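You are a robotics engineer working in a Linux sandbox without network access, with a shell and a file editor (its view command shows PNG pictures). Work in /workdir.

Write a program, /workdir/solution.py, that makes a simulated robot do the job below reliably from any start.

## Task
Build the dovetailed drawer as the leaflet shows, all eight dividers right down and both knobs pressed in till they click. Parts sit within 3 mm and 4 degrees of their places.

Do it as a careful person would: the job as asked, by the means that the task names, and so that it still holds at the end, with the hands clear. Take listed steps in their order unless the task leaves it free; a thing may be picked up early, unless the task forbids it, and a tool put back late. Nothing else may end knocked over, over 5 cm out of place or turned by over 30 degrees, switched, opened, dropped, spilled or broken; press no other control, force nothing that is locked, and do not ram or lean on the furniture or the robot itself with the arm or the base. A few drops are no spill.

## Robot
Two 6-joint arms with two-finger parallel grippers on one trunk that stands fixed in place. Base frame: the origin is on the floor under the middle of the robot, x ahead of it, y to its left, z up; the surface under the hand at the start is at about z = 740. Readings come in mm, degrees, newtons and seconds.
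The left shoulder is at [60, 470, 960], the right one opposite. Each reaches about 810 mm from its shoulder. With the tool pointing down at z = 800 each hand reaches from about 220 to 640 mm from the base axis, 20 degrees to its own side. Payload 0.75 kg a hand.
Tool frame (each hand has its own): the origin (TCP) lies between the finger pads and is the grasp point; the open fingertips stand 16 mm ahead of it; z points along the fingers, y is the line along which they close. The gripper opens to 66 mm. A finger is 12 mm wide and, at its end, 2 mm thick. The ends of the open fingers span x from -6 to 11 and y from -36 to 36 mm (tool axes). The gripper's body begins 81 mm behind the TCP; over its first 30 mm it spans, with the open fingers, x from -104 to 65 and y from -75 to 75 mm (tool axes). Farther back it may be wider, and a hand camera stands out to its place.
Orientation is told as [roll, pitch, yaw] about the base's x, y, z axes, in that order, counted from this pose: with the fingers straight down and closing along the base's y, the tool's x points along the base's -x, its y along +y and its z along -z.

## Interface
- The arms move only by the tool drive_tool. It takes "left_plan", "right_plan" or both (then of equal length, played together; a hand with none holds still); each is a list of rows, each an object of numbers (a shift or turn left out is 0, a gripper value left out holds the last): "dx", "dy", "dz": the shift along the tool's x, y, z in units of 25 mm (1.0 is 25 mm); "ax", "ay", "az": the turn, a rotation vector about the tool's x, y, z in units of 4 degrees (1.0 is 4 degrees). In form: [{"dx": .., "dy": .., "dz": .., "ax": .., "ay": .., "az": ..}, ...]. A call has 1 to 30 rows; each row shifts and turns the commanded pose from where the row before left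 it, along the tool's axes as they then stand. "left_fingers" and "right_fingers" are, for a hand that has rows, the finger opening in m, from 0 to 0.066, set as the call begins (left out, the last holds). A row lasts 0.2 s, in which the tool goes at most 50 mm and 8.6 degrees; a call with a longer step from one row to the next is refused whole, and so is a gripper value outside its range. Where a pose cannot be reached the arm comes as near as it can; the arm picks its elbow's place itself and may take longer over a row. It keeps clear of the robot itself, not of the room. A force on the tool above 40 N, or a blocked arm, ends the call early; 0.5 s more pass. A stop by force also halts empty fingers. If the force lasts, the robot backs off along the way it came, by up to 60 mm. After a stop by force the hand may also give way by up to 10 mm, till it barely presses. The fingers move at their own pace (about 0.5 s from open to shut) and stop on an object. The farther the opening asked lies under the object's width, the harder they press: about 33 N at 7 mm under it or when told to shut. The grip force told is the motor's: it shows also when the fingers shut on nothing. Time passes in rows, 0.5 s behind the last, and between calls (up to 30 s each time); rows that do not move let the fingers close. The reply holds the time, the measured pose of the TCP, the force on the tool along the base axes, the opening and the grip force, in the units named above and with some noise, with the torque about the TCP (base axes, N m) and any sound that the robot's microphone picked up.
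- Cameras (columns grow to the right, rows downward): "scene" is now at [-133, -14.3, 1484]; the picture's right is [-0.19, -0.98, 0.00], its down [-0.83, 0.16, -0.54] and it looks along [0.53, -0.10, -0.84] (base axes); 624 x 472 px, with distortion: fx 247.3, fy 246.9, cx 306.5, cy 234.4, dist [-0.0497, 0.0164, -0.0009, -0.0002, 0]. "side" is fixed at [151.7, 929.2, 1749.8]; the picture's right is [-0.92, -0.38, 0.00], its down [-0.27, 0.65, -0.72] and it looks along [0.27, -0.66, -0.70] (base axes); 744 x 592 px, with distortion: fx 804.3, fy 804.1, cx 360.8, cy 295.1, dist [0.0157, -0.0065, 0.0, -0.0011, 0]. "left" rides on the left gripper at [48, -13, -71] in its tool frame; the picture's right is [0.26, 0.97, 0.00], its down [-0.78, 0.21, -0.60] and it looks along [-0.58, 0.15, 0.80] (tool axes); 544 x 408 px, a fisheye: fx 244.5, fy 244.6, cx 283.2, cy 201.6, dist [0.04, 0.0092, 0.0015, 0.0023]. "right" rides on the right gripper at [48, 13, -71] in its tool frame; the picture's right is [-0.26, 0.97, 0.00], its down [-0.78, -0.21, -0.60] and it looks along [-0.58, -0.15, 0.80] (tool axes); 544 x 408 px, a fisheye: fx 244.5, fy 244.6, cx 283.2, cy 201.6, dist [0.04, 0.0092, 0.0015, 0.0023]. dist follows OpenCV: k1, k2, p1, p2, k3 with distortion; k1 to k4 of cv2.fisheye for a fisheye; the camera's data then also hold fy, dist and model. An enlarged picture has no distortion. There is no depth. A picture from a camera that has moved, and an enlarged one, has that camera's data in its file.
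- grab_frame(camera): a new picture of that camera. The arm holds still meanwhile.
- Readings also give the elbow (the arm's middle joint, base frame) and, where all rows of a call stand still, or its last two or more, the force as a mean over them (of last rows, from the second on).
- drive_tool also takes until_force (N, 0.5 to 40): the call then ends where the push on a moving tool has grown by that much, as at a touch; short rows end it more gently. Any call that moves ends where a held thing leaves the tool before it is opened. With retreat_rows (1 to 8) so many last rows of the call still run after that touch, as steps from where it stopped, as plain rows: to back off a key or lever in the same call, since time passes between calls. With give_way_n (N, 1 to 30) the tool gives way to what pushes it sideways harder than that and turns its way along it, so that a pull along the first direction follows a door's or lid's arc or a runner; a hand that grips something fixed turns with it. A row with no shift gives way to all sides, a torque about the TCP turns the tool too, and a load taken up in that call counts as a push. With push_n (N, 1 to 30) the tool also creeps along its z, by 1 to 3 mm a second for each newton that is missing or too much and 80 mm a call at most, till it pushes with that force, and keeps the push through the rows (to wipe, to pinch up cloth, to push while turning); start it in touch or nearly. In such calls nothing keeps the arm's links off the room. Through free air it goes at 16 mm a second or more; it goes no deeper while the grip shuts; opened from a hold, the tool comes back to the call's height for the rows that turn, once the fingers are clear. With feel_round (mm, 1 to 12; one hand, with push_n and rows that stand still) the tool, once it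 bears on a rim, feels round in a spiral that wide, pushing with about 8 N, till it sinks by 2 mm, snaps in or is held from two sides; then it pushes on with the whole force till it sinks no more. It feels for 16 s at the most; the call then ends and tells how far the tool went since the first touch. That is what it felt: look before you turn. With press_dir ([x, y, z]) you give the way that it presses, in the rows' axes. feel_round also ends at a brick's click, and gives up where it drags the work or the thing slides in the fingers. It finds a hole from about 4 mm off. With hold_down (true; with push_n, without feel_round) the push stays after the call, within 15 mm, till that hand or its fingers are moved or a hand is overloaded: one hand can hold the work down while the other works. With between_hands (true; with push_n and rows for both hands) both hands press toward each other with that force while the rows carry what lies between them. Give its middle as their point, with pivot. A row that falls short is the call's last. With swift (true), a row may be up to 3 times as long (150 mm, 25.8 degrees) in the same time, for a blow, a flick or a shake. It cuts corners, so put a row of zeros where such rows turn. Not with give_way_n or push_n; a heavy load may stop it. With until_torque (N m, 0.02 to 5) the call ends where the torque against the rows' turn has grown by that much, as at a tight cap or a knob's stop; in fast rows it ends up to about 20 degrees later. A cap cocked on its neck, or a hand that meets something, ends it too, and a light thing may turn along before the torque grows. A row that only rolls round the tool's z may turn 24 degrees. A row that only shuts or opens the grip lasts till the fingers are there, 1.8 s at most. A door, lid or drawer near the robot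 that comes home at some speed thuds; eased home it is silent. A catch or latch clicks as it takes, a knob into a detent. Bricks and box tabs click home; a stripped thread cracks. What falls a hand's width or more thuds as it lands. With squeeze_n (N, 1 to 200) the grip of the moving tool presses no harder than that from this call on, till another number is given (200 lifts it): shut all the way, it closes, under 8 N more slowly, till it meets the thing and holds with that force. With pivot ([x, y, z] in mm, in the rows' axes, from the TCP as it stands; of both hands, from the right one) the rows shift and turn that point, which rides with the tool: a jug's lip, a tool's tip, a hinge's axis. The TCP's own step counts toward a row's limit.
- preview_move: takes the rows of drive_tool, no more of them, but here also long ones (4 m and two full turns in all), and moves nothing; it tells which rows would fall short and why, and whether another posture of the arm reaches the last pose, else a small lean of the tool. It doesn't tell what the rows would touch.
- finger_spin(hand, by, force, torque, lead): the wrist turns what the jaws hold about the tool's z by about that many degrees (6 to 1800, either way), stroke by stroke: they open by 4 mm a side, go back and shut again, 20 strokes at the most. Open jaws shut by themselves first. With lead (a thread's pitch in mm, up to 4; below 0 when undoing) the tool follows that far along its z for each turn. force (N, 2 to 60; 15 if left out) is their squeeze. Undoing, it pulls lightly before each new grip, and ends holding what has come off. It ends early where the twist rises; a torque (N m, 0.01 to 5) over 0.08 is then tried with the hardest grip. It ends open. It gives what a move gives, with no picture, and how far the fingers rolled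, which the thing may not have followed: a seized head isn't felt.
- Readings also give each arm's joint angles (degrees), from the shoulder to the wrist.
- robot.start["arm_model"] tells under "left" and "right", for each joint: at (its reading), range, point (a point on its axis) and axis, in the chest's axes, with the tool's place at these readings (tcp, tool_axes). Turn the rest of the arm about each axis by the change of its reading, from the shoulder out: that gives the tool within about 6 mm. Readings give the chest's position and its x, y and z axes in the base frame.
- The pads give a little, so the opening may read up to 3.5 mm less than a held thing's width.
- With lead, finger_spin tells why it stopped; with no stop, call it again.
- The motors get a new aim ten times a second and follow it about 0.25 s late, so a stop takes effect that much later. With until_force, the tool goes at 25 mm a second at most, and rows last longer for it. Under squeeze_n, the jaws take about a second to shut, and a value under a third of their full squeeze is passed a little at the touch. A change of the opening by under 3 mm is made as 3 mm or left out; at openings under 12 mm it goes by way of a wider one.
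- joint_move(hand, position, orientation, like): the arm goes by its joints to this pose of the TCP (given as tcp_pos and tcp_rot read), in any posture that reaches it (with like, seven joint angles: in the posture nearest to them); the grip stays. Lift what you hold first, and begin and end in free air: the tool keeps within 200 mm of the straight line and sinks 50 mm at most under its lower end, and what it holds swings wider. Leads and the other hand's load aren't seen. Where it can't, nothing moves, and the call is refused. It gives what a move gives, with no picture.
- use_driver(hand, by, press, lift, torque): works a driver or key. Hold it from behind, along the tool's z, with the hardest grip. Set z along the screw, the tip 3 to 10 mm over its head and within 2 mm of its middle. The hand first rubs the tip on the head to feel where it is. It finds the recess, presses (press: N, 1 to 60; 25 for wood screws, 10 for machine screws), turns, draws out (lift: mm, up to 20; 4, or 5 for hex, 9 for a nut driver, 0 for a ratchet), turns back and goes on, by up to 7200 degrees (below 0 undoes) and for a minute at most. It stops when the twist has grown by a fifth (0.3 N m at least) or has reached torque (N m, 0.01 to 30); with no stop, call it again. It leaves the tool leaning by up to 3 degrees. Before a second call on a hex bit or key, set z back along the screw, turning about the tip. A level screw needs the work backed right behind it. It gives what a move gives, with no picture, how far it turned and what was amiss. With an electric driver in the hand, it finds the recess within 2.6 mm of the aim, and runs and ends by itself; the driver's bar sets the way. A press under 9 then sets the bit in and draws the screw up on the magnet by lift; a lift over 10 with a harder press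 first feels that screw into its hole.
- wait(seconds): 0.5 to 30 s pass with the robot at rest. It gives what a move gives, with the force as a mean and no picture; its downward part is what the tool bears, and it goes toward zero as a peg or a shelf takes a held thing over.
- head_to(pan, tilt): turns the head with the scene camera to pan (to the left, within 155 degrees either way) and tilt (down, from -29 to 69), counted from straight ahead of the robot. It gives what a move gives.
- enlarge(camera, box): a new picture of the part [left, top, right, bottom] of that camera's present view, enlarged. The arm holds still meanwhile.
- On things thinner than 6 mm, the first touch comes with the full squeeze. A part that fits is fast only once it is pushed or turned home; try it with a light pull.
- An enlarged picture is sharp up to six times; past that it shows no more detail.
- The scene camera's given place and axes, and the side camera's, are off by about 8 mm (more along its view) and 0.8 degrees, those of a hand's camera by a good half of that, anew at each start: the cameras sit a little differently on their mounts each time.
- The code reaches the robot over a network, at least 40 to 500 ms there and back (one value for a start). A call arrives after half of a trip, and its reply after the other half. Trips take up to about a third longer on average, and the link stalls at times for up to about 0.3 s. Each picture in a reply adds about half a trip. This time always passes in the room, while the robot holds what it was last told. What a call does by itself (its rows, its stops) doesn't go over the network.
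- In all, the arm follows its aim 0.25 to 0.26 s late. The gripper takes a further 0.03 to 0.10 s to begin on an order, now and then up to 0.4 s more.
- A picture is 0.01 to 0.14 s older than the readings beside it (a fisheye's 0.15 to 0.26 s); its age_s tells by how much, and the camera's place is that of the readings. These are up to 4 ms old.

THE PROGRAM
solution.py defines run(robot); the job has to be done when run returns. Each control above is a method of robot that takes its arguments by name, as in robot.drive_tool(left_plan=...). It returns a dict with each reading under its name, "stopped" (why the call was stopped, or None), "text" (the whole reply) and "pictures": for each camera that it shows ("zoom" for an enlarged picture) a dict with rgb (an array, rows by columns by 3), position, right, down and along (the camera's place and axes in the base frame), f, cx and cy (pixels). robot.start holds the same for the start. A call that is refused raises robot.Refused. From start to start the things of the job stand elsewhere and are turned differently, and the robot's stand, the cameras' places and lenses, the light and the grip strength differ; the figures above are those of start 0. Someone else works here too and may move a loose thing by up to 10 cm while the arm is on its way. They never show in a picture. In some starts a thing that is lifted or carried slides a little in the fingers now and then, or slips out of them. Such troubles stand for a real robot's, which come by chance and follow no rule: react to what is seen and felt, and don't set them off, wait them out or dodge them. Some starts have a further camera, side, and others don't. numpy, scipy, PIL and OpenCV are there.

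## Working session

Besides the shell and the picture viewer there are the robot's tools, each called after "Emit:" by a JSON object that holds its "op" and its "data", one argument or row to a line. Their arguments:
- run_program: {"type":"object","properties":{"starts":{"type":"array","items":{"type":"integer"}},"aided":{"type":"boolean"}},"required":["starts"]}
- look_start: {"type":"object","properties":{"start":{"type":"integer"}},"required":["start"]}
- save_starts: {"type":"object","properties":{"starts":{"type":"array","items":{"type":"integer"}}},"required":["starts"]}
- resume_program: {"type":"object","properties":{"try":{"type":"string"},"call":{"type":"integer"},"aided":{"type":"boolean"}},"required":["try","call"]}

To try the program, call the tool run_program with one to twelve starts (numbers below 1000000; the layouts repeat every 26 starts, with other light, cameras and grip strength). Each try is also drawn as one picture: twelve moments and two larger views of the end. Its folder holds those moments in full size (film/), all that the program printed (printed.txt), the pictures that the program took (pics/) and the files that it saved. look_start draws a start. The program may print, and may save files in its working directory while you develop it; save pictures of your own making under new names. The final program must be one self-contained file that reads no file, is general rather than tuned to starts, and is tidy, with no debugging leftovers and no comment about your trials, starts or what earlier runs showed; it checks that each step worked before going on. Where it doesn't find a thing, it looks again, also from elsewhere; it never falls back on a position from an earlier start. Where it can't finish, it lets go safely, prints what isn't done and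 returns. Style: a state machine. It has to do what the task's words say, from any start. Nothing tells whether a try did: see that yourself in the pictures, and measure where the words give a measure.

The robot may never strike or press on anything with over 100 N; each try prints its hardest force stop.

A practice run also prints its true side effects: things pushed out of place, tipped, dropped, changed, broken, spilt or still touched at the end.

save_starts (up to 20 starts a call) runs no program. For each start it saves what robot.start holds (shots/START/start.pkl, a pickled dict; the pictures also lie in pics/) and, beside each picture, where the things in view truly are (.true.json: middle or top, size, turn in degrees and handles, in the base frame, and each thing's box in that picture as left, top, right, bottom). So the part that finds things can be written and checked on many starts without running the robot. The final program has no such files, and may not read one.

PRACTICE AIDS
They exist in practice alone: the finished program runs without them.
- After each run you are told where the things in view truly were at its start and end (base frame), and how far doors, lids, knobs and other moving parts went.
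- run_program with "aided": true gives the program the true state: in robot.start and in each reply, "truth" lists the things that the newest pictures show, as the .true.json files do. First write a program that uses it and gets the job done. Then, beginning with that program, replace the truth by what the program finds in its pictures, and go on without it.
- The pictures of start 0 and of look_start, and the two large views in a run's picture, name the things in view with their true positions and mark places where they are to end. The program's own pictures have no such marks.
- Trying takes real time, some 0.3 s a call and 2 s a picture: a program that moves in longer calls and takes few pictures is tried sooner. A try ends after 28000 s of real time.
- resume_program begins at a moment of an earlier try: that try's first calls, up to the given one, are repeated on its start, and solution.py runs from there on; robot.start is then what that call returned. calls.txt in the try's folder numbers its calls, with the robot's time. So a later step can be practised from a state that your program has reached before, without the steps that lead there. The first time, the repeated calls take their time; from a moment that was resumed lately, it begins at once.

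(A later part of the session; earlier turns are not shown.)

```bash
cd /workdir; ls runs | tail -8; cat runs/071_start185/log.txt | cut -c1-200 | tail -90
```

```text
070_start205
070_start206
070_start207
070_start208
071_start185
071_start187
071_start202
071_start206
  move 131 l 4 miss [-0.7 -0.4  1.1 -0.2  0.1 -0.1] F [ 1.0 -3.0  3.0] w 28.1 
  move 132 l 4 miss [ 0.5  0.2 -0.1  0.2 -0.2 -0.2] F [ 0.0 -1.0  4.0] w 28.1 
  move 134 l 3 miss [ 1.2 -0.1  0.7  0.0 -0.2 -0.0] F [-6.0 13.0  3.0] w 11.2 
  move 136 l 5 miss [ 0.6 -1.5 -0.9 -0.1 -0.1 -0.0] F [ 0.0 -0.0 -6.0] w 28.3 
[136] push_wall the near side t=319 real=243
  move 138 l 41 miss [ 0.2  0.5  0.3  0.3 -0.1  0.0] F [ 14.0 -10.0  -4.0] w 66.0 
  look 139 corr [-0.5  0.1 -0.6 -0.0 -0.0 -0.1] sup 0.73 0.84 part 0.79/574 pl 0.63 foc 0.77  3s
  move 142 l 7 miss [-0.6  1.8 -1.6  0.2 -0.1 -0.2] F [-3.0  2.0  4.0] w 66.0 
  move 143 l 4 miss [ 1.5 -0.5  2.3 -0.1 -0.2  0.2] F [-12.0   9.0   4.0] w 66.0 
  move 144 l 10 miss [ 4.0  0.7  1.0 -0.2 -0.2  0.2] F [16.0 -9.0 -6.0] w 66.0 
  move 145 l 4 miss [ 0.8 -2.7  0.8 -0.1 -0.1 -0.0] F [-14.0  11.0   4.0] w 66.0 
  move 146 l 8 miss [ 0.0 -1.5  0.9  0.0 -0.1  0.2] F [-1.0  1.0 -6.0] w 66.0 
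[146] check the near side t=344 real=258
  look 146 corr [-0.9  0.3  0.2 -0.0 -0.1 -0.0] sup 0.63 0.85 part 0.81/573 pl 0.64 foc 0.72  3s
checked the near side [-0.0 -0.0  0.0  0.0  0.0 -0.0] [ 0.0  0.0]  -> None
[148] choose the back t=344 real=260
[148] reach the back t=344 real=261
  grasp left tilt 0 at 20 open 38/38 cost 0.4 drop 0 top True inner True unseen False
  move 150 l 35 miss [ 1.5 -2.3  0.7 -0.1 -0.2  0.1] F [-9.0 -1.0  2.0] w 38.0 
  look 151 corr [ 1.9  0.7 -0.4  0.1  0.1  0.1] sup 0.73 0.84 part 0.82/1169 pl 0.79 foc 0.79  2s
[153] take the back t=357 real=268
  move 154 l 2 miss [-0.5  0.2 -0.4  0.2  0.1 -0.4] F [ 3.0  0.0  4.0] w 38.0 
  look 154 corr [-0.9 -0.2  0.3  0.4 -0.1 -0.1] sup 0.72 part 0.75/432 pl 0.64 foc 0.60  1s
  move 156 l 11 miss [ 0.1 -0.8  1.5 -0.0 -0.0  0.0] F [ 2.0 -1.0  4.0] w 38.0 
  move 157 l 7 miss [-0.4 -0.2 -0.5 -0.2  0.1 -0.1] F [-1.0 -1.0  4.0] w 38.0 
[158] lift the back t=368 real=275
   STOP 159 stopped in row 7 (left hand): the held thing left the tool; the commanded pose is now the measured one
   NOTE 159 stopped in row 7 (left hand) the held thing left the tool; the commanded pose is now the measured one
  move 159 l 9 miss [  1.0   0.4 -20.7   0.0  -0.1   0.3] F [ 3.0 -1.0  0.0] w 0.0  off [-264.7 -354.0   59.7    0.2    0.1  -60.2]
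the back: the left arm was stopped: stopped in row 7 (left hand): the held thing left the tool; the commanded pose is now the measured one
[159] recover the back t=371 real=277
  move 160 l 1 miss [ 3.9  1.3 11.9  0.0 -1.5 -0.1] F [-0.0 -0.0 -5.0] w 0.0 
[161] survey the back t=373 real=278
  move 162 l 19 miss [ 0.2  0.1  0.5  0.1 -0.1 -0.3] F [ 0.0 -0.0 -5.0] w 0.0 
[165] choose the back t=378 real=292
[165] search the back t=378 real=292
   fallen back 0.86 [ 571.3  502.5  769.5] [128.2   0.1  -1.5]
  move 168 l 11 miss [-0.8  1.5  0.4  0.1 -0.3  0.1] F [-11.0  -0.0  -4.0] w 66.0 
  look 168 corr [-0.7 -0.1  0.1  0.2  0.1  0.0] sup 0.70 part 0.00/0 pl 0.60 foc 0.60  1s
   fallen back 0.83 [ 572.9  503.7  767.8] [128.3  -0.0  -0.8]
[169] choose the back t=399 real=314
[169] reach the back t=399 real=316
  grasp left tilt 0 at 20 open 38/38 cost 0.4 drop 0 top True inner True unseen False
  move 170 l 16 miss [ 1.1 -1.0  0.3  0.2 -0.0  0.1] F [-13.0  -1.0   2.0] w 38.0 
  look 171 corr [-1.8 -0.5 -0.0  0.3 -0.3  0.1] sup 0.70 0.88 part 0.84/1128 pl 0.79 foc 0.79  2s
[173] take the back t=414 real=323
  move 174 l 4 miss [-0.0 -1.0  1.0 -0.1 -0.2 -0.1] F [ 3.0 -0.0  4.0] w 38.0 
  look 174 corr [-0.9 -0.1  0.2  0.1 -0.0 -0.0] sup 0.74 part 0.77/424 pl 0.68 foc 0.60  1s
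  move 176 l 11 miss [-1.1  0.4 -0.6 -0.1  0.3  0.1] F [-1.0 -0.0  3.0] w 38.0 
[177] lift the back t=424 real=328
  move 178 l 8 miss [-0.5  0.3 -2.8 -0.2  0.1  0.1] F [ 0.0  1.0 -7.0] w 15.6  off [-262.7 -354.1   77.8    0.1    0.3  -59.9]
  look 178 corr [-0.4  0.1  1.8  0.5 -0.1 -0.1] sup 0.65 0.76 part 0.71/1159 pl 0.66 foc 0.60 grip [-1.4 -0.1  0.6 -0.3 -0.2  0.0]  off [-263.3 -353.4   79.0   -0.5    0.5  -60.0] 3s
[180] bring the back t=426 real=333
  move 181 l 26 miss [-0.9  1.5 -1.3  0.2  0.0 -0.3] F [ 1.0 -0.0  2.0] w 15.6  off [  0.7 -11.7  78.7  -0.2   0.0  -0.3]
  look 181 corr [-0.5 -0.3 -0.8 -0.4  0.0  0.1] sup 0.63 0.85 part 0.67/698 pl 0.67 foc 0.85 grip [-0.2  0.1  0.3  0.3 -0.1  0.0]  off [  1.0 -11.2  77.6   0.4   0.1  -0.2] 3s
[183] start_board the back t=434 real=341
  move 184 l 3 miss [-0.2  0.7  0.5 -0.3 -0.0  0.0] F [-7.0  8.0  0.0] w 15.6  off [ 1.6 -5.4 66.5  0.3  0.0  0.0]
  look 184 corr [-0.2 -0.2 -0.5  0.1  0.0  0.0] sup 0.61 0.85 part 0.65/694 pl 0.65 foc 0.86 grip [-0.2  0.0  0.1  0.1 -0.0 -0.0]  off [ 1.8 -5.3 65.9  0.3 -0.0  0.1] 3s
  move 187 l 7 miss [ 0.2 -0.2  0.0  0.0  0.3  0.1] F [-6.0  7.0  0.0] w 15.6  off [ 1.5 -0.4 58.4 -0.1 -0.3  0.1]
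  move 188 l 9 miss [ 1.3 -0.0  9.9 -0.3 -0.3 -0.0] F [-2.0  7.0 18.0] w 15.6  off [-0.1  0.3 56.0  0.3  0.3 -0.0]
  look 188 corr [-0.1  0.0  0.1  0.1 -0.0 -0.0] sup 0.61 0.77 part 0.67/690 pl 0.67 foc 0.71 grip [ 0.0 -0.0  0.1 -0.3  0.1  0.0]  off [ 2.2 -0.5 56.0 -0.0  0.3 -0.1] 3s
[190] catch_second_tail the back t=445 real=353
the back: it stands on the tails
[190] recover the back t=445 real=353
  move 191 l 4 miss [ 0.3 -0.8 -2.1 -0.1 -0.0  0.2] F [ 2.0 -3.0 -8.0] w 15.6  off [  2.0   0.3  78.6   0.1   0.3   0.1]
[192] bring the back t=450 real=357
  move 193 l 7 miss [ 1.2  0.1 -0.1 -0.2  0.0 -0.2] F [ 1.0 -2.0  3.0] w 15.6  off [-1.2 -9.7 79.9  0.2 -0.0 -0.2]
  look 193 corr [-0.2  0.2 -0.1  0.0 -0.0 -0.0] sup 0.63 0.83 part 0.67/696 pl 0.66 foc 0.86 grip [-0.1 -0.0 -0.1 -0.0  0.1  0.0]  off [ -3.0 -10.0  79.9   0.2  -0.2  -0.2] 3s
[195] start_board the back t=453 real=361
  move 196 l 3 miss [ 0.2  0.4 -0.2  0.3  0.1 -0.2] F [-6.0  8.0  1.0] w 15.6  off [-1.7 -5.6 65.8 -0.4 -0.1 -0.2]
  look 196 corr [-0.4 -0.1  0.0  0.1  0.0 -0.0] sup 0.65 0.84 part 0.69/693 pl 0.69 foc 0.86 grip [ 0.1 -0.0 -0.1  0.1  0.0 -0.0]  off [-1.3 -5.5 65.9 -0.4 -0.1 -0.2] 3s
  move 199 l 7 miss [ 0.0  0.1  0.4  0.2  0.0 -0.1] F [-6.0  7.0  1.0] w 15.6  off [-1.5 -0.8 58.9 -0.2 -0.0 -0.1]
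  move 200 l 9 miss [-0.8  0.4 -0.4  0.1 -0.0 -0.2] F [ 2.0 -2.0  2.0] w 15.6  off [-0.8 -0.7 45.6 -0.1  0.0 -0.2]
  look 200 corr [-0.5  0.3 -0.2  0.0  0.0 -0.1] sup 0.67 0.80 part 0.72/692 pl 0.68 foc 0.78 grip [ 0.1  0.0  0.1  0.0 -0.0  0.0]  off [-0.7 -1.0 45.4 -0.1  0.1 -0.3] 3s
[202] lower_board the back t=464 real=374
  move 203 l 3 miss [ 0.3  0.2 -0.4 -0.1 -0.3  0.2] F [ 1.0 -1.0  4.0] w 15.6  off [-0.6 -0.6 35.7  0.1  0.3  0.2]
  move 204 l 3 miss [ 0.2  0.1  0.4 -0.1 -0.3  0.1] F [ 2.0 -2.0  3.0] w 15.6  off [-0.4 -0.5 26.5  0.1  0.3  0.1]
  move 205 l 3 miss [ 0.3  0.0  0.2 -0.1 -0.3  0.1] F [ 3.0 -1.0  3.0] w 15.6  off [-0.6 -0.4 17.3  0.1  0.3  0.1]
  move 206 l 6 miss [-1.1 -1.1 -0.8 -0.0 -0.1 -0.0] F [  9.0 -11.0  -7.0] w 15.6  off [ 1.2 -4.8 16.3  0.0  0.1 -0.0]
  move 207 l 3 miss [-0.3 -0.6 -0.9  0.1 -0.0  0.1] F [-8.0 10.0  0.0] w 15.6  off [ 0.4 -3.1 16.1 -0.1  0.0  0.1]
  move 208 l 3 miss [-1.3  0.6 -0.9 -0.0 -0.1  0.1] F [ 2.0 -2.0  3.0] w 15.6  off [ 1.2 -4.4  5.2  0.1  0.1  0.1]
  move 209 l 3 miss [-1.3  0.8  1.6  0.1 -0.1  0.1] F [-2.0  2.0  7.0] w 15.6  off [ 1.1 -4.7 -0.4 -0.0  0.1  0.1]
  move 210 l 7 miss [ 0.7  1.8  0.3 -0.1  0.0  0.3] F [-8.0 11.0  2.0] w 15.6  off [-0.9  1.3 -0.7  0.1 -0.0  0.3]
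  look 210 corr [-0.7 -0.1  0.4  0.1 -0.1 -0.1] sup 0.64 0.83 part 0.72/564 pl 0.71 foc 0.73 grip [-0.1  0.1 -0.1  0.1 -0.2 -0.0]  off [-1.1 -0.2 -0.2  0.1  0.3 -0.1] 3s
[212] release the back t=481 real=393
  move 214 l 5 miss [-0.2  0.1  0.7 -0.2 -0.2  0.1] F [-0.0 -1.0 -7.0] w 37.7 
[214] check the back t=487 real=397
  look 214 corr [-0.6  0.4 -0.5 -0.0 -0.0 -0.1] sup 0.54 0.83 part 0.69/573 pl 0.69 foc 0.68  3s
checked the back [-0.7 -0.3  0.5  0.0  0.1 -0.1] [ 0.7  0.2]  -> None
END real 400
```

```bash
cd /workdir; wc -l dev/*.py; cat dev/i_build.py
```

```text
    89 dev/a_head.py
   211 dev/b_shapes.py
   336 dev/c_vision.py
   334 dev/d_arm.py
   251 dev/e_find.py
   289 dev/f_bench.py
    86 dev/g_drag.py
   136 dev/h_grasp.py
   736 dev/i_build.py
     9 dev/mont.py
    76 dev/off.py
   149 dev/z_dev.py
    33 dev/z_exp.py
  2735 total


# ---------------------------------------------------------------- the job

class Job:
    """A seat in the drawer, given in the bottom's frame, and the part that is to go there."""

    def __init__(self, name, kind, place):
        self.name, self.kind, self.place = name, kind, place
        self.part = self.grasp = self.origin = None
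        self.flip = np.eye(4)
        self.troubles = self.misses = self.mends = self.stopovers = 0
        self.clicked = False


def leaflet():
    """The seats in the leaflet's order. The face goes to the robot's right."""
    quarter, front = np.pi / 2, SHOULDER + THICKNESS["face"]
    return ([Job("the far side", "side", flat(SIDE_AT, 0, 0, quarter)),
             Job("the near side", "side", flat(-SIDE_AT, 0, 0, -quarter)),
             Job("the back", "back", flat(0, SHOULDER + THICKNESS["back"] / 2, 0, np.pi)),
             Job("the face", "face", flat(0, -SHOULDER - THICKNESS["face"] / 2, 0))]
            + [Job(f"knob {k + 1}", "knob", flat(x, -front, HOLE_HEIGHT, quarter)) for k, x in enumerate((HOLE_AT, -HOLE_AT))]
            + [Job(f"long divider {k + 1}", "long", flat(0, y, FLOOR)) for k, y in enumerate(LONG_AT)]
            + [Job(f"short divider {k + 1}", "short", flat(x, 0, FLOOR, quarter)) for k, x in enumerate(SHORT_AT[::-1])])


class Builder:
    """The state machine: each state does a step, checks it, and returns the next state."""

    MOST_TROUBLES, MOST_MENDS, MOST_DRAGS, MOST_STOPOVERS = 12, 4, 12, 4

    def __init__(self, robot):
        self.rig = Rig(robot)
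        self.bench = Bench(self.rig)
        self.jobs, self.done, self.doubtful, self.arm, self.drags = leaflet(), [], [], None, 0
        self.calibrated = self.sited = self.inspected = False

    def step(self, state):
        """Runs a state and gives the next. Trouble leads to recovery, and too much of it with one part to the end."""
        try:
            following = state()
        except (Trouble, ValueError, ArithmeticError, LookupError, cv2.error) as trouble:
            print(f"{self.job.name}: {trouble}")
            self.job.troubles += 1
            self.job.misses = self.job.misses + 1 if isinstance(trouble, Missing) else 0
            following = self.recover
        if state == self.give_up:
            return None
        return following if self.job.troubles <= self.MOST_TROUBLES else self.give_up

    # ---- helpers

    @property
    def job(self):
        return self.jobs[0] if self.jobs else self.done[-1]

    @property
    def seat(self):
        return self.bench.seat(self.job.kind, self.job.place) @ self.job.flip

    @property
    def lead(self):
        return self.job.grasp.lead

    def use(self, arm):
        """Sends the other arm out of the way."""
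        for other in self.rig.arms:
            if other is not arm and not other.held:
                other.withdraw()
        self.arm = arm
        return arm

    def plan(self, part, job, arms=None, obstacles=()):
        points = edge_points(self.bench.bodies + list(obstacles), part)
        return Grasp.plan(arms or self.rig.arms, part, self.bench.seat(job.kind, job.place), points, job.stopovers)

    def before_grasp(self, distance):
        """The hand comes straight down on a part that stands, and along its fingers on a stray."""
        T = self.job.part.T @ self.job.grasp.hold
        return T @ pose(-EZ * distance) if self.job.part in self.bench.strays else lifted(T, distance)

    def tool_for(self, shift=(0, 0, 0), pitch=0.0):
        """The tool's pose at which the held part lies at its seat, shifted and pitched in the seat's axes."""
        return self.seat @ pose(shift, turn(EY * pitch)) @ inverse(self.arm.grip)

    def offset(self):
        """Where the part lies from its seat, in the seat's axes."""
        T = inverse(self.seat) @ self.job.part.T
        return np.r_[T[:3, 3], turn_of(T)]

    def end_heights(self):
        """How high the part's two ends stand over its seat."""
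        half = min(self.job.part.solid.high[0], SIDE_AT)
        return carry(inverse(self.seat) @ self.job.part.T, [(-half, 0, 0), (half, 0, 0)])[:, 2]

    def on_tails(self):
        """Whether the part is a board that has taken both tails; lifting it then would lift the drawer."""
        return (self.job.kind in ("back", "face") and np.linalg.norm(self.offset()[:2]) < 8
                and self.end_heights().max() < WALL - 4)

    def at_seat(self):
        """Whether the part is at its seat, or some of the way down to it."""
        offset = self.offset()
        return (np.linalg.norm(offset[:2]) < 14 and np.linalg.norm(offset[3:]) < 10 * DEG
                and abs(offset[2]) < self.job.part.solid.high[2] - 4)

    def move(self, shift, step=2.0, learning=0.0):
        """Moves the held part to a place near its seat; gives where it has got to."""
        self.arm.line(self.tool_for(shift), step, learning=learning)
        return self.offset()

    def home_in(self, via, shift, tolerance=0.5):
        self.arm.home_in(self.tool_for(via), self.tool_for(shift), tolerance)

    def look(self):
        """Looks at the held part and the drawer; gives where the part lies from its seat."""
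        self.bench.look(self.arm, [self.job.part] + self.bench.built)
        return self.offset()

    def lower(self, heights, across=0.0):
        """Slides the held part down in stages, and wiggles it where it does not follow."""
        for height in heights:
            wiggle = ((0, 0), (0, 1.5), (0, -1.5), (2, 0), (-2, 0), (0, 0))
            if all(self.move((x, across + y, height), 4)[2] > max(height, 0) + 5 for x, y in wiggle):
                raise Trouble("it sticks on the way down")

    def approach(self, body, holds, opening):
        """Takes an empty hand over the easiest of these tool poses, which are in the body's axes; gives it."""
        points = edge_points(self.bench.bodies, body)

        def cost(arm, hold):
            room = clearance(body.T @ hold, [opening], points)[0]
            return arm.strain(body.T @ hold, 60) + slant(hold) + (max(0, 3 - room) / 2) ** 2 + 3 * (arm is not self.arm)

        arm, hold = min(((arm, hold) for arm in self.rig.arms for hold in holds), key=lambda option: cost(*option))
        self.use(arm).travel(arm.overhead(body.T @ hold), opening)
        arm.jump(arm.planned)
        self.bench.look(arm, self.bench.built, need=[body])
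        return hold

    def drag(self, part, start, end, force):
        """The shut fingers press on a part at one point, and draw it to another; briskly, since fingertips creep."""
        reach = {arm: max(np.linalg.norm((p - arm.chain.shoulder)[:2]) for p in (start, end)) for arm in self.rig.arms}
        arm = self.use(min(reach, key=lambda arm: reach[arm] - 25 * (arm is self.arm)))
        outward = np.arctan2(*((start + end) / 2 - arm.chain.shoulder)[1::-1])
        touch = inverse(part.T) @ pose(start, pointing_out(outward, reach[arm])) @ pose(-EZ * TIP)
        arm.travel(arm.overhead(part.T @ touch), opening=0)
        self.bench.look(arm, [part])
        arm.line(lifted(part.T @ touch, 12))
        arm.line(lifted(part.T @ touch, 3), 5, learning=0)
        arm.send([arm.aim] * 4, push_n=force)
        shares = np.linspace(0, 1, int(np.linalg.norm(end - start) / 24) + 2)[1:]
        arm.send([pose((end - start) * share) @ arm.aim for share in np.r_[shares, 1]], push_n=force)
        arm.back_off(EZ * 100)

    # ---- making ready

    def begin(self):
        for arm in self.rig.arms:
            arm.jump(arm.rest)
        return self.survey

    def survey(self):
        for arm in self.rig.arms:
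            arm.withdraw()
        last = self.bench.bottom.T
        self.bench.survey()
        if len(self.bench.built) == 1 and apart(last, self.bench.bottom.T)[0] > 15:
            self.sited = False
        if self.arm and self.arm.held:
            return self.bring if self.sited else self.stop_over
        return self.choose if self.calibrated else self.calibrate

    def calibrate(self):
        """Each hand looks over the parts from two places; then all that the head has seen is tied to the arms."""
        for arm in self.rig.arms:
            x, y, _ = self.bench.bottom.T[:3, 3]
            for back, aside, height, yaw in ((150, 170, 190, -10), (110, 110, 130, -35)):
                place = flat(max(x - back, 310), y + arm.side * aside, TABLE + height, arm.side * yaw * DEG)
                self.use(arm).travel(place @ pose(axes=DOWN), 66)
                self.bench.look(arm)
        self.bench.anchor()
        self.calibrated = True
        return self.slide_bottom

    def slide_bottom(self):
        bottom, drag = self.bench.bottom, Sliding(self.bench).plan()
        if drag is None or self.drags >= self.MOST_DRAGS:
            bottom.T, self.sited = flat(*bottom.T[:3, 3], wrap(yaw_of(bottom.T), np.pi)), True
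            return self.choose
        self.drags += 1
        start, end, expected = drag
        self.drag(bottom, start, end, 15)
        bottom.T = expected
        self.bench.locate([bottom], 60)
        return self.slide_bottom

    # ---- fetching a part

    def choose(self):
        job, bench = self.job, self.bench
        if bench.lost:
            return self.search
        if not self.sited:
            return self.slide_bottom
        if not self.jobs:
            return self.inspect
        if job.part in bench.built:
            return self.revisit
        loose = [part for part in bench.bodies if part.kind == job.kind and part not in bench.built]
        strays = [part for part in loose if part in bench.strays]
        for part in strays:
            if not self.plan(part, job).cramped:
                return self.plan_grasp([part])
        if len(strays) == len(loose) and job.kind != "knob" and abs(strays[0].T[2, 1]) > 0.9:
            job.part = strays[0]
            return self.draw_clear
        return self.plan_grasp([part for part in loose if part not in strays] or strays)

    def draw_clear(self):
        """A part lies too close to something for the fingers to get round it: it is drawn to where there is room."""
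        part, bench = self.job.part, self.bench
        others = [body for body in bench.bodies if body is not part]
        room = Room([body for body in others if body.corners()[:, 2].max() > part.centre()[2]])
        rim = carry(part.T, box(np.linspace(-1, 1, 25) * part.solid.high[0], [0], (0, part.solid.high[2]))) @ (1, 1j, 0)
        shifts = np.outer((20, 35, 50, 70), np.exp(1j * np.arange(16) * np.pi / 8)).ravel()
        ways = rim + shifts[:, None, None] * np.linspace(0, 1, 6)[:, None]
        reach = np.min([abs(rim.mean() + shifts - complex(*arm.chain.shoulder[:2])) for arm in self.rig.arms], axis=0)
        costs = (room.lack(ways[:, -1], 25).mean(1) + (room.lack(ways, 2) - room.lack(rim, 2)).max((1, 2))
                 + (240 - ways.real.min((1, 2))).clip(0) + (reach - 560).clip(0) / 15 + abs(shifts) / 30)
        shift = shifts[costs.argmin()]
        start, shift = part.centre() + EZ * THICKNESS[part.kind] / 2, np.array([shift.real, shift.imag, 0])
        self.job.troubles += 1
        self.drag(part, start, start + shift, 8)
        part.T = pose(shift) @ part.T
        bench.lose(part)
        return self.search

    def plan_grasp(self, parts):
        """Takes the part that is easiest to bring; of two, it also minds which is left for the next seat."""
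        grasps = [self.plan(part, self.job) for part in parts]
        costs = np.array([1.1 * grasp.cost for grasp in grasps])
        if len(parts) == 2:
            costs += [self.plan(part, self.jobs[1]).cost for part in parts[::-1]]
        self.job.grasp, self.job.part = grasps[costs.argmin()], parts[costs.argmin()]
        if self.job.grasp.arm is None:
            raise Missing("no hand can take it")
        return self.reach

    def reach(self):
        part, grasp = self.job.part, self.job.grasp
        arm, stray = self.use(grasp.arm), part in self.bench.strays
        arm.travel(arm.overhead(self.before_grasp(70 * stray)), grasp.opening)
        arm.jump(arm.planned)
        doubts = {part: leeway(5, 3) if arm.other.held else leeway(2, 1.5)} if stray else {}
        self.bench.look(arm, self.bench.group_of(part), doubts, [part])
        return self.take

    def take(self):
        arm, job, part, bench = self.arm, self.job, self.job.part, self.bench
        if part in bench.strays:
            distance, doubt = 32, leeway(1.5, 0.7)
        else:
            distance = part.corners()[:, 2].max() + 6 - arm.lowest(self.before_grasp(0))
            doubt = leeway(np.array([1.5, 0.5, 0]), np.array([0, 0, 0.3]))
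        arm.line(self.before_grasp(distance), 10)
        bench.look(arm, doubts={part: doubt}, need=bench.group_of(part))
        arm.home_in(self.before_grasp(7), self.before_grasp(job.troubles % 3), 1.4, 3)
        if (arm.pose - arm.planned)[2, 3] > 7:
            raise Missing("the fingers don't come down round it")
        arm.set_fingers(0)
        if not arm.grips(part):
            raise Missing("the fingers have missed it")
        bench.take_out(part)
        arm.held, arm.grip, job.misses = part, inverse(job.grasp.hold), 0
        if arm.other.held:
            arm.other.held = None
            arm.other.set_fingers(66)
            arm.other.line(arm.other.planned @ pose(-EZ * 50), 5)
            bench.look(self.use(arm))
            return self.bring
        job.origin = part.T
        return self.lower_board if self.on_tails() else self.lift

    def lift(self):
        """Lifts the part and looks how it hangs. One that has swung down in the fingers is put back, to be taken anew."""
        arm, part, grip, height = self.arm, self.job.part, self.arm.grip, self.arm.planned[2, 3]
        self.lift_out()
        with suppress(Missing):
            if self.bench.look(arm, [part]).placed([part]) > 0.4 * clarity(part) and apart(grip, arm.grip)[1] < 15 * DEG:
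                return self.bring
        arm.grip = grip
        arm.line(lifted(arm.planned, height + 2 - arm.planned[2, 3]), 4, learning=0)
        arm.set_fingers(self.job.grasp.opening)
        raise Trouble("it does not hang in the fingers as it was taken")

    def lift_out(self):
        """Lifts the held part; a side or a knob at its seat is first drawn back."""
        arm, outward = self.arm, dict(side=-EY, knob=-EX).get(self.job.kind)
        if outward is not None and np.linalg.norm(self.offset()[:3]) < 14:
            arm.line(pose(self.seat[:3, :3] @ outward * 16) @ arm.pose, 3, learning=0)
        arm.line(arm.overhead(arm.pose), 10, learning=0)

    def bring(self):
        arm, job = self.use(self.arm), self.job
        job.grasp, job.flip = Grasp(arm, job.part, inverse(arm.grip)), np.eye(4)
< truncated lines 322-443 >
...divider's leading and trailing ends are from their places: along, aside, and over the rim."""
        ends = np.outer((1, -1), EX) * self.lead * self.job.part.solid.high[0]
        T = inverse(self.seat) @ self.job.part.T
        heights = carry(T, ends)[:, 2] - RIM
        return np.c_[(carry(T, ends - np.outer(heights, EZ)) - ends)[:, :2] * (self.lead, 1), heights]

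    def tilted(self, along, heights, sways=(0, 0)):
        """The tool's pose that puts a divider's ends there; the wrist alone sways, as the big joints would stick."""
        end = self.lead * self.job.part.solid.high[0]
        T = pose((end + along * self.lead, 0, RIM)) @ pose(axes=turn(EY * np.diff(heights) / (2 * end)))
        T = T @ pose((-end, 0, heights[0])) @ inverse(self.arm.grip)
        wrist, yaw = T[:3, 3] - self.arm.chain.palm * T[:3, 2], (sways[0] - sways[1]) / (2 * end)
        return self.seat @ about(wrist, ((sways[0] - yaw * (end - wrist[0])) / (wrist[2] - RIM), 0, yaw)) @ T

    def start_divider(self):
        """The leading end comes down inside the drawer, and is wiped along the wall till it snaps into its groove."""
        arm, heights, aside = self.arm, np.array([-7, 12]), -2.5
        arm.line(self.tilted(-14, heights + 14), 6)
        self.look()
        arm.home_in(self.tilted(-14, heights + 4, [aside] * 2), self.tilted(-5.5, heights, [aside] * 2), 1.2)
        arm.line(self.tilted(0, heights, [aside] * 2), 1.0, learning=0)
        for goal in (3, -4.5, 4.5):
            for _ in range(2):
                if (goal - self.divider_ends()[0, 1]) * np.sign(goal) > 0.8:
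                    aside = np.clip(aside + goal - self.divider_ends()[0, 1], -9, 9)
                    arm.line(self.tilted(0.6, heights, [aside] * 2), 1.0, learning=0)
            arm.line(self.tilted(0.6, heights, [self.divider_ends()[0, 1] - np.sign(goal)] * 2), 1.0, learning=0)
            self.look()
            along, aside, height = self.divider_ends()[0]
            if height > -2:
                break
            if along > -1.5 and abs(aside) < 0.4 * abs(goal):
                return self.level_divider
        raise Trouble("its end does not find the groove")

    def level_divider(self):
        """The trailing end sways while it comes down on the rim, and so finds its groove too."""
        for sway in (2.5, 3.5):
            along = 0.5
            for k, height in enumerate((5, 2, -1, -4, -7, -10)):
                self.arm.line(self.tilted(along, (-10, height), (0, sway * (-1) ** k)), 1.0, learning=0)
                along -= np.clip(self.divider_ends()[0, 0], -1.5, 0)
            self.arm.line(self.tilted(0, (-12, -12)), 1.0, learning=0)
            self.look()
            _, asides, heights = self.divider_ends().T
            if heights.max() < -3.5 and abs(asides[1]) < 2:
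                return self.lower_divider
        raise Trouble("one end stands on the rim")

    def lower_divider(self):
        drop = self.job.grasp.drop
        self.lower((20, drop) if drop else (20, 8, -3))
        self.look()
        if self.end_heights().max() > 8 + drop:
            raise Trouble("it is not down")
        return self.release

    def start_knob(self):
        self.move((-22, 0, 5), 10, 0.3)
        for _ in range(2):
            self.look()
            self.home_in((-21, 0, 2), (-13, 0, 0))
        for shift in ((0, 0, 0), (2, 1.5, -1), (2, -1.5, 1)):
            self.move(shift, 1.5)
            offset = self.look()
            if offset[0] < -8 or np.hypot(*offset[1:3]) > 2:
                break
            if offset[0] > -3:
                return self.release
        raise Trouble("the peg does not go into the hole")

    def release(self):
        arm, job = self.arm, self.job
        arm.set_fingers(job.grasp.release)
        arm.held = None
        self.join()
        arm.line(arm.overhead(arm.pose), 10)
        return self.check

    def join(self):
        job = self.job
        job.part.place, job.mends, job.clicked = job.place @ job.flip, 0, False
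        self.bench.built.append(job.part)

    # ---- checking it, and pushing it home

    def revisit(self):
        """Takes a hand back over a part that is in the drawer."""
        if apart(self.arm.pose, self.seat)[0] > 170:
            self.approach(self.job.part, leanings((0, 0, WALL)), self.arm.opening)
        return self.check

    def check(self):
        job, part, bench = self.job, self.job.part, self.bench
        if job.kind == "side":
            part.T, doubt = flat(*part.T[:2, 3], TABLE, yaw_of(part.T)), leeway(np.array([1.5, 3, 0]), np.array([0, 0, 1]))
        elif job.kind == "knob":
            doubt = leeway(np.array([5, 0.5, 0.5]), 1)
        else:
            doubt = leeway(np.array([1, 1, 3 + 0.6 * abs(self.offset()[2])]), np.array([0, 1.5, 0.4]))
        fit = bench.look(self.arm, bench.built, {part: doubt}, [part])
        if job.kind == "knob" and not job.clicked and fit.placed([part]) < 0.42:
            raise Missing("it does not sit straight in its hole")
        mend, job.misses = self.mend_for(), 0
        if mend and mend != self.retake and job.mends < self.MOST_MENDS:
            job.mends += 1
            return mend
        if mend and (not self.inspected or job.kind == "knob" and not job.clicked):
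            return self.retake
        if mend:
            self.doubtful.append(job)
        bench.confirm(part)
        self.done.append(self.jobs.pop(0))
        return self.choose

    def mend_for(self):
        """The state that brings a part home from where it lies; None if it is home."""
        kind, (along, across, height, _, _, yaw) = self.job.kind, self.offset()
        if kind == "side":
            if abs(along) > 5:
                return self.retake
            if abs(yaw) > 0.5 * DEG and across > -3.5:
                return self.slide_side
            return self.push_wall if across < -1.5 - 0.3 * self.job.mends else None
        if kind == "knob":
            if along < -9 or np.hypot(across, height) > 3:
                return self.retake
            return self.pinch_knob if along < -0.7 or not (self.job.clicked or self.job.mends) else None
        highest = self.end_heights().max()
        if highest > 2 + 0.5 * self.job.mends:
            return self.press_down if highest < self.job.part.solid.high[2] - 4 else self.retake
        return self.push_wall if kind == "face" and self.job.mends == 0 and self.bench.slack() > 2.3 else None

    def push_wall(self):
        """One fingertip pushes low on the outside, while the other stays clear of what is inside.

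        The trunk leaves no room to push on the near side, so the bottom is pushed into it from the far side."""
        part, bench, (along, across) = self.job.part, self.bench, self.offset()[:2]
        wall, height, roll = (bench.built[1], 8, 9) if part.kind == "side" else (part, 28, 32)
        outside = wall.solid.low[1]
        hold = self.approach(wall, leanings((0, outside - 7, height), roll, 33), 66)
        arm, start = self.arm, wall.T @ hold
        arm.line(lifted(start, 12), 10, learning=0.7)
        arm.line(start, 4)
        arm.line(pose(wall.T[:3, 1] * (13 - across)) @ start, 1.5, learning=0)
        pushed = (arm.pose[:3, 3] - start[:3, 3]) @ wall.T[:3, 1] - 7
        arm.line(pose(-wall.T[:3, 1] * 12) @ arm.planned, 3, learning=0)
        arm.line(arm.overhead(arm.planned), 10)
        put(bench.built, pose(wall.T[:3, 1] * max(0, pushed + across * (wall is part))) @ bench.bottom.T)
        part.T = self.seat @ pose(EX * along)
        return self.check

    def slide_side(self):
        """A corner of the tongue stands on the root of a tail: the side is drawn along till the corner drops in."""
        side, way = self.job.part, -np.sign(self.offset()[5])
        opening = THICKNESS["side"] + 16
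        hold = self.approach(side, [hold for hold, _ in Grasp.holds(side)], opening)
        arm = self.arm
        arm.line(lifted(side.T @ hold, 12), 10, learning=0.7)
        arm.line(side.T @ hold, 4)
        arm.set_fingers(0)
        gripped, distance = arm.pose, max(0, -way * self.offset()[0]) + 1.2
        for extra in (0, 1, 2):
            arm.line(side.T @ pose(((distance + extra) * way, 0, -1)) @ hold, 0.8, learning=0)
            if (arm.pose - gripped)[:3, 3] @ side.T[:3, 0] * way > distance - 0.8:
                break
        arm.set_fingers(opening)
        arm.line(arm.overhead(arm.planned), 10)
        side.T = side.T @ pose(-EX * self.offset()[0])
        return self.push_wall

    def pinch_knob(self):
        """One finger goes inside the face and one behind the knob, so that the drawer isn't pushed along."""
        knob = self.job.part
        middle = (THICKNESS["face"] - self.offset()[0] + knob.solid.low[0]) / 2 + 1
        knob.T = self.seat @ pose(EX * self.offset()[0])
        hold = self.approach(knob, [flat(middle, 0, 0, np.pi / 2) @ T for T in leanings((0, 0, -6))], 66)
        self.arm.line(knob.T @ hold, 6)
        clicks = self.rig.clicks
        self.arm.set_fingers(0, 6)
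        self.arm.set_fingers(66)
        self.job.clicked |= self.rig.clicks > clicks
        self.arm.line(self.arm.overhead(self.arm.planned), 10)
        knob.T = self.seat
        return self.check

    def press_down(self):
        """The shut fingers press on the higher end, or near the middle."""
        part, (first, second) = self.job.part, self.end_heights()
        along = 19.5 if abs(first - second) < 3 else np.sign(second - first) * (58 if part.kind == "short" else 98)
        top = (along, 0, part.solid.high[2])
        hold = self.approach(part, [flat(*top, np.pi / 2) @ T for T in leanings((0, 0, 0))] + leanings(top), 0)
        self.arm.line(lifted(part.T @ hold, 10), 10, learning=0.7)
        self.arm.line(lifted(part.T @ hold, 2), 3, learning=0)
        self.arm.send([self.arm.aim] * 15, push_n=15)
        self.arm.back_off(EZ * 90)
        part.T = between(part.T, self.seat, 0.7)
        return self.check

    def retake(self):
        print(f"{self.job.name}: it is not at its seat")
        self.job.troubles += 1
        return self.plan_grasp([self.job.part])

    # ---- ending, and getting out of trouble

    def inspect(self):
        """Checks the boards, knobs and dividers once more, now that all are in; the face comes last."""
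        if self.inspected:
            return self.finish
        self.inspected, self.jobs, self.done = True, self.done[:3:-1] + self.done[2:4], self.done[:2]
        for job in self.jobs:
            job.mends = 0
        return self.choose

    def finish(self):
        self.use(None)
        print("Not sure to be home: " + ", ".join(job.name for job in self.doubtful) if self.doubtful else "The drawer is built.")
        return None

    def recover(self):
        """Takes the hand, with what it holds, out of the work the way it came; then tries again."""
        arm, job, bench = self.arm, self.job, self.bench
        if arm is None:
            return self.survey
        for holder in self.rig.arms:
            if holder.held and not holder.grips(holder.held):
                bench.lose(holder.held)
                holder.held = None
        if arm.held and self.on_tails():
            return self.lower_board if job.troubles % 3 else self.release
        if arm.held:
            self.lift_out()
        else:
            if arm.opening > 3 and arm.squeeze > 5:
                arm.set_fingers(arm.opening + 12)
            if job.part in bench.strays:
                arm.line(arm.pose @ pose(-EZ * 40), 6, learning=0)
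            arm.line(arm.overhead(arm.pose), 6, learning=0)
        arm.jump(arm.planned)
        if arm.other.held:
            bench.take_out(job.part)
            arm = self.use(arm.other)
        fast = job.clicked if job.kind == "knob" else job.part in bench.confirmed
        if job.part and job.misses > 1 and not arm.held and not fast:
            job.misses = 0
            bench.lose(job.part)
        if not arm.held or job.troubles % 3 == 0:
            return self.survey
        return self.stop_over if job.troubles % 6 == 5 else self.bring

    def search(self):
        """Finds a part that has fallen: roughly with the head, then with a hand too, each time from another side."""
        job, bench, part = self.job, self.bench, self.bench.lost[0]
        self.use(None)
        last, reach = part.T, 60 + 30 * job.troubles
        likely = [last] + [job.origin] * (part is job.part and job.origin is not None)
        head = bench.zoom_round(part, reach)
        if Fallen([head], part, bench.bodies, reach, bench.table_rim).find(likely) > 0.5:
            likely, reach = likely + [part.T], 30
            head = bench.zoom_round(part, reach)
        else:
            part.T = last
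        arm = self.use(min(self.rig.arms, key=lambda arm: np.linalg.norm(part.centre() - arm.chain.shoulder)))
        outward = np.arctan2(*(part.centre() - arm.chain.shoulder)[1::-1]) + (25, 0, -25)[job.troubles % 3] * DEG
        back = pose(np.array([0.6, 0, -0.5]) * part.solid.high[0] - 110 * EZ)
        looks = [arm.overhead(flat(*part.centre(), outward) @ pose(axes=turn(EY * tilt * DEG) @ DOWN) @ back)
                 for tilt in range(-50, 31, 10)]
        arm.travel(min(looks, key=lambda T: arm.strain(T) + slant(T) + max(0, 280 - T[0, 3])), 66)
        hand = bench.look(arm).views[0]
        if Fallen([hand, head], part, bench.bodies, reach, bench.table_rim).find(likely) < 0.45:
            part.T = last
            raise Trouble(f"the fallen {part.kind} is not to be seen")
        if part.kind == "knob":
            along = part.T[:3, 0]
            across = unit(np.cross(EZ + 0.1 * unit(arm.chain.shoulder - part.centre()) * (along[2] > 0.7), along))
            part.T = pose(part.T[:3, 3], np.c_[along, across, np.cross(along, across)])
        elif part.kind in BOARDS and abs(part.T[2, 2]) < 0.8:
            lie_right_way([hand, head], part, bench.bodies)
        elif part.kind in BOARDS:
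            part.T = part.T @ about(part.solid.middle, EY * np.pi * (part.T[2, 2] < 0))
            face_right_way([hand, head], part)
        bench.add_stray(part)
        if part is job.part and self.at_seat():
            bench.take_out(part)
            self.join()
        return self.choose

    def give_up(self):
        """Lets go of what a hand holds, at a free place or where it was taken, and takes the hands away."""
        print("Not done: " + ", ".join(job.name for job in self.jobs))
        for arm in self.rig.arms:
            if arm.held and arm.grips(arm.held):
                self.use(arm)
                if self.on_tails():
                    self.release()
                else:
                    self.lift_out()
                    self.set_down(next(self.places_to_stand(), self.job.origin))
            arm.held = None
        self.use(None)


def run(robot):
    builder = Builder(robot)
    state = builder.begin
    while state:
        state = builder.step(state)
```

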